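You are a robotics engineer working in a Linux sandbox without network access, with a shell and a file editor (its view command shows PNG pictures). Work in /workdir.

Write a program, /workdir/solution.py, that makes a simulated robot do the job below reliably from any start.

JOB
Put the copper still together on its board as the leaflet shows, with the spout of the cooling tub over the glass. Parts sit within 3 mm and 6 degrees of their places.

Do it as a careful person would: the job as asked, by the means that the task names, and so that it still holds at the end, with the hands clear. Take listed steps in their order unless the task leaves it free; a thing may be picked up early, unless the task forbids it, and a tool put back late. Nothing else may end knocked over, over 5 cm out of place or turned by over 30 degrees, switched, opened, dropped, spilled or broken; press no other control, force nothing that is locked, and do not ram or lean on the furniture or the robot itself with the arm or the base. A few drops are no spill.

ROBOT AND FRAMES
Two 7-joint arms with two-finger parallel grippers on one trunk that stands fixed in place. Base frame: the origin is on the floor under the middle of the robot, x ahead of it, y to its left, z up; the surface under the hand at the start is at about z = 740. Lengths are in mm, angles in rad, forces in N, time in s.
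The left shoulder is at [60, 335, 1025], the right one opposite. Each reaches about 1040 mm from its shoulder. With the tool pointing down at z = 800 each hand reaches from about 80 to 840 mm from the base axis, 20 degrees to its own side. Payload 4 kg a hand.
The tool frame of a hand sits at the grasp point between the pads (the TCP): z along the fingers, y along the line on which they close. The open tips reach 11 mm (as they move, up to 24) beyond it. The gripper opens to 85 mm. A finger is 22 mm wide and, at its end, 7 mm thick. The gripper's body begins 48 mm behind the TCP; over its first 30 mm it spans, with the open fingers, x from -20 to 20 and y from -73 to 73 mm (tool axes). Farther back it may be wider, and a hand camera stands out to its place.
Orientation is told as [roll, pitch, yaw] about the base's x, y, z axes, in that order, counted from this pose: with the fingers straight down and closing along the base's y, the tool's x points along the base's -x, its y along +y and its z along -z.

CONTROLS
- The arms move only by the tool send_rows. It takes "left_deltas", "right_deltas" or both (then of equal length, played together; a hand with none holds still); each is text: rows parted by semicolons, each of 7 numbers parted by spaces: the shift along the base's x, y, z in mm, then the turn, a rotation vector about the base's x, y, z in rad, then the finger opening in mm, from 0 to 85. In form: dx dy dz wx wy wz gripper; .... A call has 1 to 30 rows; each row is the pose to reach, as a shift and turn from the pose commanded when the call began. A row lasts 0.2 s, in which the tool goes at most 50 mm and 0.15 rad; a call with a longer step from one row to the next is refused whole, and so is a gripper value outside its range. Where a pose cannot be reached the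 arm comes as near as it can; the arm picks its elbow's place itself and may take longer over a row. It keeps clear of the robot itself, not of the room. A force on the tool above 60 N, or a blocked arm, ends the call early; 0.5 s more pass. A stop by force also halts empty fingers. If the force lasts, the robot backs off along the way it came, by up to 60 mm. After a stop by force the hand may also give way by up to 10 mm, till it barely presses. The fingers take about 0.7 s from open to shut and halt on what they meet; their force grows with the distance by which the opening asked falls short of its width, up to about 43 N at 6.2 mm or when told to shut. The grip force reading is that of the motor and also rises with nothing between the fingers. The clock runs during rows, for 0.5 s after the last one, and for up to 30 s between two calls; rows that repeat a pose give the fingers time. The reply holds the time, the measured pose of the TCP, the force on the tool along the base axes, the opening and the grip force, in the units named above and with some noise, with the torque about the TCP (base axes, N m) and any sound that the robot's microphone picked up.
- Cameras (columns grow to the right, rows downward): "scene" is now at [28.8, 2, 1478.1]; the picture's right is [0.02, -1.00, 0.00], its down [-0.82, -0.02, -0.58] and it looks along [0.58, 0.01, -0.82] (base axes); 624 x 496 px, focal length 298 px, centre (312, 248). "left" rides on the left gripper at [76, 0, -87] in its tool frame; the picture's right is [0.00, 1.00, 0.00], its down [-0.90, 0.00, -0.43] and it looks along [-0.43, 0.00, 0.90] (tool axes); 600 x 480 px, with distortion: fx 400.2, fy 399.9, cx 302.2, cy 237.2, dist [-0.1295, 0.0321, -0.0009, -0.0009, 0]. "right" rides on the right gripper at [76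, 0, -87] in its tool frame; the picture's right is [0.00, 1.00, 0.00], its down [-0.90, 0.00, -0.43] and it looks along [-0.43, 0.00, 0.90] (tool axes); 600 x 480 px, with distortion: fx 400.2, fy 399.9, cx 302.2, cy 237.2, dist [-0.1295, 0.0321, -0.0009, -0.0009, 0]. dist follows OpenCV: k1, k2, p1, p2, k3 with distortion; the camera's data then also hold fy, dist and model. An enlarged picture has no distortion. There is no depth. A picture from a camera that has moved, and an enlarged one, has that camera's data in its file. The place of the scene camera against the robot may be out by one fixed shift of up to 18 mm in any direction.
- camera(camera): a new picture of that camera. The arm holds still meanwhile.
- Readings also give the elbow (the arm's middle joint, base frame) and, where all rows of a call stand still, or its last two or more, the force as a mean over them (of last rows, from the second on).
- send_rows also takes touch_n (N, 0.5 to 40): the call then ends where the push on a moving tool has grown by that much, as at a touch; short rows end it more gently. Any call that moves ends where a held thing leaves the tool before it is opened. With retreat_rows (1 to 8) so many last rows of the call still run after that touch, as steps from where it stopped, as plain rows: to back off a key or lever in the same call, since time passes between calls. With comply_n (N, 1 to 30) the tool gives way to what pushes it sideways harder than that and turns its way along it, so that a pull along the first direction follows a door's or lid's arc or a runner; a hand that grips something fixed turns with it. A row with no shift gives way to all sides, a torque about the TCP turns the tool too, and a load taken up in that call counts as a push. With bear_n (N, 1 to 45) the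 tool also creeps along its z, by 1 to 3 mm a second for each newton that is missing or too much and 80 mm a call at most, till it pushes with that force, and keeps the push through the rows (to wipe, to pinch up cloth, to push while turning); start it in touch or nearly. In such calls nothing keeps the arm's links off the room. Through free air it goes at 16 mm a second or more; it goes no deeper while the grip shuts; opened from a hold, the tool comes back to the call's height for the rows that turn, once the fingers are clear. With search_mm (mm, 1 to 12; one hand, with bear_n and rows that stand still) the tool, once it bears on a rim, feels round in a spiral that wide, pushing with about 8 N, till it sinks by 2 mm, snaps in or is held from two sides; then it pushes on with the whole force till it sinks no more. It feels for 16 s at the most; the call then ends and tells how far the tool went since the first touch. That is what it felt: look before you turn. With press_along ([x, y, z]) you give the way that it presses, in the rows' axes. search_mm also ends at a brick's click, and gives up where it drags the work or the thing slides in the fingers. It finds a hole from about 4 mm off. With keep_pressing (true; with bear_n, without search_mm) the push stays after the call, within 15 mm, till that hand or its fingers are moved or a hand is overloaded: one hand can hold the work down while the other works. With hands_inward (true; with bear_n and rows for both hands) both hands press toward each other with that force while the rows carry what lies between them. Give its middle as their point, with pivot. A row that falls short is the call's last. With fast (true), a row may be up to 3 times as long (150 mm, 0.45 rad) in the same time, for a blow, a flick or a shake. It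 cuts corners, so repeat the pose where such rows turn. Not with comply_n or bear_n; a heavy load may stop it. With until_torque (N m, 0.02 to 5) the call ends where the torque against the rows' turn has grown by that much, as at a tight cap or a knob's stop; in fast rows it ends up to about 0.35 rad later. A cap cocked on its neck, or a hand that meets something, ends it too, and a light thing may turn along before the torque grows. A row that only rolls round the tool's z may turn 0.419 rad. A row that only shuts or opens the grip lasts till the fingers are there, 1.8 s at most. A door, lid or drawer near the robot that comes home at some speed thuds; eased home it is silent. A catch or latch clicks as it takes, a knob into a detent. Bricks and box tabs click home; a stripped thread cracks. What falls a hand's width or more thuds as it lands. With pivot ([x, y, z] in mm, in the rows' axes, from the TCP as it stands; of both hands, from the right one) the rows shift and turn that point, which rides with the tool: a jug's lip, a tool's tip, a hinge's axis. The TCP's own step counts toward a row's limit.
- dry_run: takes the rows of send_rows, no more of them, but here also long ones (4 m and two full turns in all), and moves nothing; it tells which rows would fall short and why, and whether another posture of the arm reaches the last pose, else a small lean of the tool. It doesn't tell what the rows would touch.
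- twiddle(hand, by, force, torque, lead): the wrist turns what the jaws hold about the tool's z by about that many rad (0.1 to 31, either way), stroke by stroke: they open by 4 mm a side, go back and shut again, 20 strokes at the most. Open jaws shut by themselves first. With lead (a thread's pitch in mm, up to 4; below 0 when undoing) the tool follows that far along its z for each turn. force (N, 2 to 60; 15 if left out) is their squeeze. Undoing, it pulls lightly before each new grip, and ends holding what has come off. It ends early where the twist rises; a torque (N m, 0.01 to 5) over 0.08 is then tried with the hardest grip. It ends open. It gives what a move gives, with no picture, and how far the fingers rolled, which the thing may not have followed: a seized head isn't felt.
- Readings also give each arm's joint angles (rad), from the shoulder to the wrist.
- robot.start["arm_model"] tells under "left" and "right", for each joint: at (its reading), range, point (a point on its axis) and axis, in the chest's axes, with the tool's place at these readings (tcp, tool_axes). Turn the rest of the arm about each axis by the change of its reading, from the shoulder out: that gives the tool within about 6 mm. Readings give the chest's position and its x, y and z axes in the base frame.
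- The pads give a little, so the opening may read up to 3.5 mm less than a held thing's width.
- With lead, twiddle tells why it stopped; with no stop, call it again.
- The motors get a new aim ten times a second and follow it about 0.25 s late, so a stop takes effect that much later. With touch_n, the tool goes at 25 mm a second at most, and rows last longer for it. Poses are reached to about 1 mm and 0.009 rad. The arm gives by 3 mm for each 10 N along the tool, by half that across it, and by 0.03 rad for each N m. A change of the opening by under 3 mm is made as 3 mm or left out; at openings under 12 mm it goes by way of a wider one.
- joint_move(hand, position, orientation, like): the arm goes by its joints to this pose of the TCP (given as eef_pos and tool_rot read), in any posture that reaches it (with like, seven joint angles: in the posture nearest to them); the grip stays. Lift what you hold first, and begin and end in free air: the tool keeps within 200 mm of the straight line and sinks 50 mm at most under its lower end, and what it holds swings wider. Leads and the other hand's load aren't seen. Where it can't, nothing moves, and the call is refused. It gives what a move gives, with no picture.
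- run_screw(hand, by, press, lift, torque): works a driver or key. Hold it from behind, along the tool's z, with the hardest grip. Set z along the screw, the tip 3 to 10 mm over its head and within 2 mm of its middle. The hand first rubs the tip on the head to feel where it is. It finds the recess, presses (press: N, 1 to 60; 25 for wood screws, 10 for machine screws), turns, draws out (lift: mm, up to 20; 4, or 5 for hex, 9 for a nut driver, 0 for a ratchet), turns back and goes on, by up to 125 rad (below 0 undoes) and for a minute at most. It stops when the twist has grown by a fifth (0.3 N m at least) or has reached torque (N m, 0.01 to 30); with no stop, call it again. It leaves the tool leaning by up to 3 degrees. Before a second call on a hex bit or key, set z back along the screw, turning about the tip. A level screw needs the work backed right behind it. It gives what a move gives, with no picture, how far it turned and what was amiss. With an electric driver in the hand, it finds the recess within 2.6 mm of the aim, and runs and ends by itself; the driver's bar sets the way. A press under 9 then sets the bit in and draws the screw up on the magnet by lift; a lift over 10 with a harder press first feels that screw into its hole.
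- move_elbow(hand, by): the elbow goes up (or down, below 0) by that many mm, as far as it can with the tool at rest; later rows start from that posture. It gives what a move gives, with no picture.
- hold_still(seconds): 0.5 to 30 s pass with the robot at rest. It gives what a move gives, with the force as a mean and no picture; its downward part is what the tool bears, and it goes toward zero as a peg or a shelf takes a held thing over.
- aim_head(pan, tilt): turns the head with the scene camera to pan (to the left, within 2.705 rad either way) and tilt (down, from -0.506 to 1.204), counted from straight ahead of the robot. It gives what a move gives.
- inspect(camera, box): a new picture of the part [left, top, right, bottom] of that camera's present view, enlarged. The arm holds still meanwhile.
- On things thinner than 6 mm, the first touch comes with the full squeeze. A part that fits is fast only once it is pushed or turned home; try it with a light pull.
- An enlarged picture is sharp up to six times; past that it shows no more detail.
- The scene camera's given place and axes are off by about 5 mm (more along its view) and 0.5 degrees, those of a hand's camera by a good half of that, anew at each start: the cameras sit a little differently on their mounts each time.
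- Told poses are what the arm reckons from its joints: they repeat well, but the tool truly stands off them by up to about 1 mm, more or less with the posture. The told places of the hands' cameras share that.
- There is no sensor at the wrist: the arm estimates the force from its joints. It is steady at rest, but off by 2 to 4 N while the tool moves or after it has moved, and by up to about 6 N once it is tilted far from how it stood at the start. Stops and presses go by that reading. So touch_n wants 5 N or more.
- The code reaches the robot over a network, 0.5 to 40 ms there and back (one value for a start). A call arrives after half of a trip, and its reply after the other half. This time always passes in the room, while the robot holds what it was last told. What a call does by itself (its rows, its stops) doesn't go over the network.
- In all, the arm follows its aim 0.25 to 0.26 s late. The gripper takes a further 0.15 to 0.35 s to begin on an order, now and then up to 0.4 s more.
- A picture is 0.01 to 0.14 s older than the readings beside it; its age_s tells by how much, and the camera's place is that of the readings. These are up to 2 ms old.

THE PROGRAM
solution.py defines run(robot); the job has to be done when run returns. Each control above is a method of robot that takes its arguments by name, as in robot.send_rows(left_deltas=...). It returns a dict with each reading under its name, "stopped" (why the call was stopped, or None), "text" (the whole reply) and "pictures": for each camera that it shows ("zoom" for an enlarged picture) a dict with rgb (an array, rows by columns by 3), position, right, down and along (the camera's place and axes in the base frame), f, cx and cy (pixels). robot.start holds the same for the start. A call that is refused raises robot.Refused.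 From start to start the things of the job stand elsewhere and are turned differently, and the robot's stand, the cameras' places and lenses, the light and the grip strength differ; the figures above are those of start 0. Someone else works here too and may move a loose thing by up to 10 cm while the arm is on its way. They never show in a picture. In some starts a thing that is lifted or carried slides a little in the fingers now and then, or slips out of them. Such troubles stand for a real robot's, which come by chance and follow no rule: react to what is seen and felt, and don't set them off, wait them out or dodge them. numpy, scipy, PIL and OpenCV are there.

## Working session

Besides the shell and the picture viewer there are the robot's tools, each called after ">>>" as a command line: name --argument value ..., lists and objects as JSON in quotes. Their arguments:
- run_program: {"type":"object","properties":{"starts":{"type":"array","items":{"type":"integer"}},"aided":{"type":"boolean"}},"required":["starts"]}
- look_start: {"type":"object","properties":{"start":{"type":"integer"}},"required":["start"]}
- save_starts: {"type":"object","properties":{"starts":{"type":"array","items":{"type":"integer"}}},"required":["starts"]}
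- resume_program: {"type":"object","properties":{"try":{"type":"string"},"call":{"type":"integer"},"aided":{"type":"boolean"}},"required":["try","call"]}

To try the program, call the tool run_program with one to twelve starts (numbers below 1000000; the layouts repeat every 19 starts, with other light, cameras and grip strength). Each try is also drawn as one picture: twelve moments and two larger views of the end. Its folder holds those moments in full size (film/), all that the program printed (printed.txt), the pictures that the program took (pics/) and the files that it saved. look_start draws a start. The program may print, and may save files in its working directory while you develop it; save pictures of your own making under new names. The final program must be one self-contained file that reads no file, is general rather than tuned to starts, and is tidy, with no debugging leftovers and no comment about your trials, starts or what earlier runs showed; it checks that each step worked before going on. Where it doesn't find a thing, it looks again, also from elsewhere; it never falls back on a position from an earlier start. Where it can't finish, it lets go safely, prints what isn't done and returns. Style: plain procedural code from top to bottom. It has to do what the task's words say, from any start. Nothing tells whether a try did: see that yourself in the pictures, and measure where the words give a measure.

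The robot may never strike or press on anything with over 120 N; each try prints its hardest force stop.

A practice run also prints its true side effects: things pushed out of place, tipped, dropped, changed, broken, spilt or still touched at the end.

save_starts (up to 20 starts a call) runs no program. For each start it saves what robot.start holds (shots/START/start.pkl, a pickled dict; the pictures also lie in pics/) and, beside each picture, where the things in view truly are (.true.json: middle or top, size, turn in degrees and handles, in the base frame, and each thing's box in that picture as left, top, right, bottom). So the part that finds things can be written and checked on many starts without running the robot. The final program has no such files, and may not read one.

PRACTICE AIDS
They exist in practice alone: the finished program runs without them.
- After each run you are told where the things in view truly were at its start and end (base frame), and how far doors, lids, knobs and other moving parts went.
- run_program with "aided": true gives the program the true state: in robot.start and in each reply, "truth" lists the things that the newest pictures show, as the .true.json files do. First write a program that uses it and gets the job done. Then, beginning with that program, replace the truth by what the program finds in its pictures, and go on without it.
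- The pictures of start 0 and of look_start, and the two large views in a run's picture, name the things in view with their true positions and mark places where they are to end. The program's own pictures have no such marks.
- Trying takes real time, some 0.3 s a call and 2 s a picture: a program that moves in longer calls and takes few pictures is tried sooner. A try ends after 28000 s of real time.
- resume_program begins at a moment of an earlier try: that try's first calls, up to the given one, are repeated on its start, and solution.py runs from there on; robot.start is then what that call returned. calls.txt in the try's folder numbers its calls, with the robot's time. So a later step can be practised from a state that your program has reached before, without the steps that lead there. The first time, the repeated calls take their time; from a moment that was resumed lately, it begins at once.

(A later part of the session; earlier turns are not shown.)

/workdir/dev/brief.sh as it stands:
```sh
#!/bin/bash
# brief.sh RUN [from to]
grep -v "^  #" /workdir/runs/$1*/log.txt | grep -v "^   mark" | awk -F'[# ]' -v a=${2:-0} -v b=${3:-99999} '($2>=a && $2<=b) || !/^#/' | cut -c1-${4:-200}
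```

```bash
cd /workdir && dev/brief.sh 026_start81 438 999 210 | grep -v "track pipe\|track thermometer rest\|^mounts\|^rss" | sed 's/span.bend.roll.twist//'
```

```text
DROPS thermometer
   dial True [0.73] ([-1.2, 0.3, 0.0], -0.0)
#441 examine thermometer True 1 views [0.6, 0.6] ([588.8, 47.3, 740.0], [-0.0, -0.0, -78.2]) ([-1.2, 0.3, 0.0], -0.0) off 
#441 PLAN thermometer 0 left 30 depth 13 tipz 18.1 lean [0.17, 0.17]  [[613.0, 568.0], [1.0, 1.4], [1.3, 1.1], [-0.2, -0.2]]  0.5s
#449 track thermometer left False 0.08 ([588.8, 47.3, 740.0], [-0.0, -0.0, -78.2]) ('TILT 90/0 mid', [-7.2, -52.7, -1.0])
#449 PRINT Trying again: the thermometer is not where it was
#457 seek thermometer left True 0.55 ([475.9, -52.0, 740.0], [0.0, -0.0, 0.3])
#465 fallen left [] 0s
   dial False [0.13] ('TILT 90/0 mid', [-119.3, -151.7, -1.0])
#470 fallen left [] 0s
   dial False [0.09] ('TILT 90/0 mid', [-119.5, -152.7, -1.0])
#470 examine thermometer True 3 views [0.0, 0.0, 0.51, 0.51, 0.52, 0.52, 0.51, 0.51, 0.52] ([476.5, -52.7, 740.0], [-0.0, 0.0, -0.0]) ('TILT 90/0 mid', [-119.5, -152.7, -1.0]) off 
#470 PRINT Trying again: there is no way to move the thermometer
#477 examine thermometer False 1 views [0.0, 0.0]
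#482 seek thermometer left True 0.51 ([477.4, -52.2, 758.0], [-0.0, -0.0, 0.1])
   dial False [0.19] ('TILT 90/5 mid', [-116.5, -165.6, 21.2])
#490 fallen left [(0.11, [510.0, -37.0, 755.0], 90), (0.1, [500.0, -24.0, 755.0], 88), (0.07, [505.0, -34.0, 762.0], 106)] 1s
   dial False [0.1] ('TILT 90/4 mid', [-119.9, -152.4, -1.7])
#495 fallen left [] 0s
   dial False [0.09] ('TILT 90/9 mid', [-121.2, -150.6, -3.4])
#495 examine thermometer True 3 views [0.42, 0.1, 0.13, 0.5, 0.2, 0.5, 0.51, 0.51, 0.18] ([473.1, -49.3, 737.7], [5.4, 7.0, 0.2]) ('TILT 90/9 mid', [-121.2, -150.6, -3.4]) off 
#495 PRINT Trying again: there is no way to move the thermometer
#506 fallen left [(0.11, [514.0, -33.0, 753.0], 88), (0.1, [506.0, -20.0, 753.0], 88), (0.09, [509.0, -30.0, 770.0], 87)] 1s
   dial False [0.13] ('TILT 90/6 mid', [-120.6, -151.4, -2.9])
   dial False [0.12] ('TILT 90/6 mid', [-120.6, -152.1, -2.5])
#515 examine thermometer True 3 views [0.2, 0.2, 0.53, 0.54, 0.53] ([473.9, -52.4, 738.6], [-1.2, 6.1, 0.6]) ('TILT 90/6 mid', [-120.6, -152.1, -2.5]) off 
#515 PRINT Trying again: there is no way to move the thermometer
#522 examine thermometer False 1 views [0.01, 0.01]
#527 seek thermometer right True 0.48 ([474.3, -52.4, 740.0], [0.0, 0.0, 0.1])
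#535 fallen right [] 0s
#540 fallen right [(0.02, [499.0, -36.0, 780.0], 105), (0.02, [493.0, -53.0, 787.0], 77), (0.02, [494.0, -68.0, 810.0], 76)] 2s
#540 examine thermometer False 3 views [0.0, 0.0, 0.0, 0.0, 0.0, 0.0, 0.0, 0.0, 0.0]
#540 fallen right [(0.02, [316.0, -173.0, 755.0], 90), (0.01, [324.0, -167.0, 757.0], 90), (0.0, [330.0, -107.0, 768.0], 75)] 16s
#545 seek thermometer right False 0.25 
#545 fallen right [(0.17, [304.0, 22.0, 750.0], 75), (0.0, [621.0, -65.0, 750.0], 75), (0.0, [646.0, -71.0, 755.0], 90)] 13s
#550 seek thermometer right False 0.14 
#550 fallen right [(0.12, [614.0, 133.0, 755.0], 89), (0.07, [351.0, 102.0, 753.0], 75), (0.0, [329.0, 142.0, 795.0], 90)] 16s
#561 seek thermometer scene False 0.21 
#561 fallen scene [(0.33, [470.0, 186.0, 972.0], 48), (0.22, [735.0, 497.0, 739.0], 42), (0.0, [855.0, 306.0, 741.0], 45)] 47s
#569 fallen left [(0.12, [482.0, 160.0, 1013.0], 86), (0.04, [484.0, 138.0, 993.0], 105), (0.04, [478.0, 161.0, 1018.0], 90)] 3s
#574 fallen left [(0.0, [502.0, 195.0, 768.0], 75), (0.0, [490.0, 210.0, 740.0], 15), (0.0, [493.0, 181.0, 820.0], 90)] 2s
#574 examine thermometer False 3 views [0.1, 0.0, 0.07, 0.07, 0.14, 0.0, 0.06, 0.04, 0.08, 0.03, 0.0, 0.02]
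#578 seek thermometer left True 0.53 ([475.9, -52.1, 740.0], [0.0, -0.0, 0.1])
#578 fallen left [(0.35, [600.0, 133.0, 760.0], 105), (0.34, [594.0, 88.0, 754.0], 87), (0.31, [743.0, 141.0, 752.0], 77)] 16s
   dial True [0.76] ('TILT 90/90 mid', [0.6, 1.1, 1.0])
#586 fallen left [(0.46, [592.0, 93.0, 768.0], 138), (0.44, [593.0, 93.0, 768.0], 138), (0.43, [594.0, 92.0, 767.0], 142)] 2s
   dial True [0.57] ('TILT 90/90 mid', [0.3, 1.1, -0.8])
   dial True [0.53] ('TILT 90/90 mid', [0.3, 1.0, -0.6])
#591 examine thermometer True 3 views [0.27, 0.52, 0.0, 0.0, 0.27, 0.6, 0.43, 0.43, 0.0, 0.38, 0.37, 0.35, 0.24, 0.37, 0.6, 0.43, 0.43, 0.33, 0.29] ([594.1, 87.1, 754.3], [-89.0, -69.1, -9.7]) ('TILT 90/90 mid'
#591 PLAN thermometer 2 left 30 depth 13 tipz 14.7 lean [0.87, 0.7]  [[600.0, 586.0], [1.2, 1.7], [0.9, 2.2], [-0.9, 0.6]]  2.2s
#596 track thermometer left True 0.67 ([594.1, 86.0, 754.3], [-89.0, -69.1, -9.3]) ('TILT 90/90 mid', [0.1, -0.1, -0.6])
#600 track thermometer left True 0.70 ([594.4, 86.2, 754.3], [-89.0, -69.1, -9.1]) ('TILT 90/90 mid', [0.3, 0.1, -0.6])
#607 inhand thermometer 0.70 change ([0.3, 0.2, -0.2], [-0.0, -0.0, 0.0]) ('TILT 90/90 mid', [-0.1, 0.6, -0.7])
#607 PLAN thermometer 2 left 30 depth 13 tipz 13.9 lean [0.87, 0.7]  [[596.0, 586.0], [1.2, 1.7], [0.9, 2.2], [-0.9, 0.6]]  0.1s
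#609 DROP thermometer [661.0, 111.0, 806.0]
#609 PRINT Trying again: the thermometer slipped out of the fingers
#625 review [] [0.65, 0.73, 0.51, 0.57, 0.56, 0.59, 0.73, 0.49, 0.61]
#629 seek thermometer left False 0.28 
#629 fallen left [(0.53, [636.0, 138.0, 770.0], 167), (0.51, [635.0, 141.0, 770.0], 168), (0.48, [632.0, 140.0, 768.0], 177)] 19s
   dial False [0.0] ('TILT 180/179 mid', [1.0, 0.3, 1.1])
   dial False [0.0] ('TILT 180/179 mid', [0.4, 0.5, -1.1])
   dial False [0.0] ('TILT 180/180 mid', [0.3, 0.7, -0.7])
#642 examine thermometer True 3 views [0.61, 0.6, 0.68, 0.59, 0.61, 0.69, 0.68, 0.68, 0.69, 0.69, 0.69, 0.69, 0.69, 0.69, 0.69] ([632.2, 139.6, 767.3], [180.0, 0.4, -103.1]) ('TILT 180/180 mid', [0.3, 0.7, -0.7
#642 PLAN thermometer 4 left 6 depth 0 tipz 7.4 lean [0.52, 1.02]  [[476.0, 503.0], [0.4, 1.0], [-1.8, -0.4], [-1.1, -1.4]] ([650.0, 213.8, 759.5], [100.0, 0.0, 0.0]) 5.2s
#646 track thermometer left True 0.72 ([632.4, 138.5, 767.3], [180.0, 0.4, -103.1]) ('TILT 180/180 mid', [0.5, -0.4, -0.7])
#650 track thermometer left True 0.65 ([632.4, 138.4, 767.3], [180.0, 0.4, -103.0]) ('TILT 180/180 mid', [0.4, -0.5, -0.7])
#657 inhand thermometer 0.69 change ([1.4, 0.3, -2.7], [-0.1, -0.3, 0.4]) ('TILT 179/179 mid', [0.1, -0.2, 2.2])
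#657 PLAN thermometer 4 left 6 depth 0 tipz 10.3 lean [0.52, 0.87]  [[478.0, 546.0], [0.4, 1.0], [-1.7, 0.8], [-1.0, -1.2]] ([647.4, 153.5, 759.4], [103.1, 40.1, 19.3]) 1.3s
#669 seek thermometer left False 0.38 
#669 fallen left [(0.51, [641.0, 150.0, 754.0], 91), (0.3, [641.0, 153.0, 767.0], 118), (0.27, [644.0, 144.0, 769.0], 136)] 16s
   dial True [0.63] ('TILT 90/90 mid', [1.4, -0.4, 1.8])
#677 fallen left [(0.51, [642.0, 151.0, 755.0], 89), (0.47, [643.0, 149.0, 752.0], 80), (0.32, [644.0, 140.0, 744.0], 60)] 2s
   dial True [0.63] ('TILT 90/90 mid', [0.4, -0.3, -1.4])
   dial False [0.0] ('TILT 90/90 mid', [-0.0, 0.3, -0.9])
#682 examine thermometer True 3 views [0.47, 0.21, 0.16, 0.53, 0.58, 0.52, 0.26, 0.23, 0.58, 0.46, 0.25, 0.23, 0.52, 0.57, 0.58, 0.58, 0.58, 0.58] ([642.4, 150.1, 754.0], [89.8, 0.9, 10.8]) ('TILT 90/90 mid', [
#682 PLAN thermometer 5 right 30 depth 13 tipz 12.5 lean [0.7, 0.87]  [[682.0, 573.0], [1.1, 1.2], [1.7, -1.3], [0.8, 1.0]]  2.6s
#690 track thermometer right True 0.53 ([641.1, 150.4, 754.0], [89.8, 0.9, 11.0]) ('TILT 90/90 mid', [-1.2, 0.6, -0.9])
#694 track thermometer right True 0.57 ([641.0, 149.8, 754.0], [89.8, 0.9, 11.1]) ('TILT 90/90 mid', [-1.3, 0.0, -0.9])
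#701 inhand thermometer 0.58 change ([-0.1, -0.8, 0.3], [0.2, -0.1, -0.0]) ('TILT 90/90 mid', [-1.0, 0.7, -1.2])
#701 PLAN thermometer 5 right 30 depth 13 tipz 12.1 lean [0.7, 0.87]  [[683.0, 466.0], [1.1, 0.6], [1.7, -1.4], [0.8, 1.2]]  0.1s
#706 inhand thermometer 0.52 change ([-1.0, 1.9, -0.7], [-0.0, -0.0, -0.3]) ([-0.2, 1.1, 0.7], 132.0)
#708 still 0.59 change ([1.7, -1.3, -0.0], [0.0, -0.0, -0.4]) ([-2.3, -1.2, -0.0], 0.0)
#716 PUT thermometer
   dial False [0.38] ([-1.4, -3.3, 0.8], 132.0)
   dial True [0.52] ([-0.2, 1.1, 0.8], 0.0)
#722 examine thermometer True 2 views [0.57, 0.57, 0.63, 0.63, 0.63] ([468.8, 148.1, 995.8], [-0.0, 0.0, 34.0]) ([-0.2, 1.1, 0.8], 0.0) off 
#722 PLAN thermometer 6 left 30 depth 13 tipz 18.0 lean [0.0, 0.0]  [[553.0, 553.0], [1.3, 1.3], [0.8, -1.4], [-0.0, -0.0]]  15.4s
#729 track thermometer left True 0.62 ([470.3, 147.9, 995.8], [-0.0, 0.0, 34.1]) ([1.3, 0.9, 0.8], 0.0)
#733 track thermometer left True 0.75 ([470.6, 148.0, 995.8], [-0.0, 0.0, 34.2]) ([1.6, 1.0, 0.8], 0.0)
#738 PRINT Trying again: the thermometer slipped out of the fingers
#752 review [] [0.66, 0.73, 0.5, 0.61, 0.57, 0.61, 0.72, 0.5, 0.54]
#756 seek thermometer left False 0.36 
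   dial True [0.72] ([0.9, -0.7, 0.8], -0.0)
#758 examine thermometer True 1 views [0.76, 0.76] ([470.9, 148.3, 995.8], [0.0, 0.0, 30.7]) ([0.9, -0.7, 0.8], -0.0) off 
#758 PLAN thermometer 8 left 30 depth 13 tipz 18.1 lean [0.17, 0.17]  [[518.0, 544.0], [1.2, 1.3], [0.8, -1.6], [0.1, -0.2]]  14.8s
#762 track thermometer left True 0.61 ([471.1, 149.1, 995.8], [0.0, -0.0, 30.5]) ([1.1, 0.1, 0.8], -0.0)
#766 track thermometer left True 0.65 ([471.3, 149.1, 995.8], [0.0, -0.0, 30.5]) ([1.3, 0.1, 0.8], -0.0)
#773 inhand thermometer 0.54 change ([0.2, 0.9, -0.2], [0.4, 0.0, 0.2]) ([1.4, 0.3, 0.8], 0.0)
#773 PLAN thermometer 8 left 30 depth 13 tipz 18.0 lean [0.18, 0.18]  [[530.0, 546.0], [1.2, 1.3], [0.8, -1.6], [0.1, -0.2]]  0.1s
#778 inhand thermometer 0.62 change ([0.6, -0.1, 0.1], [0.4, 0.1, 0.1]) ([-0.4, -0.2, 0.9], 1.0)
#780 still 0.49 change ([-1.5, 1.6, 0.0], [0.0, 0.0, 0.5]) ([-0.7, 0.3, -0.0], 1.0)
#788 PUT thermometer
   dial True [0.78] ([-0.0, -0.2, 0.8], -0.0)
#790 examine thermometer True 1 views [0.6, 0.6] ([470.0, 149.8, 995.8], [0.0, 0.0, -89.2]) ([-0.0, -0.2, 0.8], -0.0) off ([-0.6, 0.6, 0.0], [-0.0, 0.0, -0.8])
#801 review [] [0.66, 0.74, 0.49, 0.58, 0.54, 0.57, 0.74, 0.47, 0.62, 0.66]
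#801 PRINT The still is put together.
VERDICT ok burn 0.3/0 trip 0.5/0 trip 1.1/1 boil 0.6/0 siev 2.0/0 head 1.4/0 glas 1.7/0 tub 1.1/0 coil 0.7/2 neck 1.5/0 ther 1.5/0 rss 517 t 1238
real 1635 s
```

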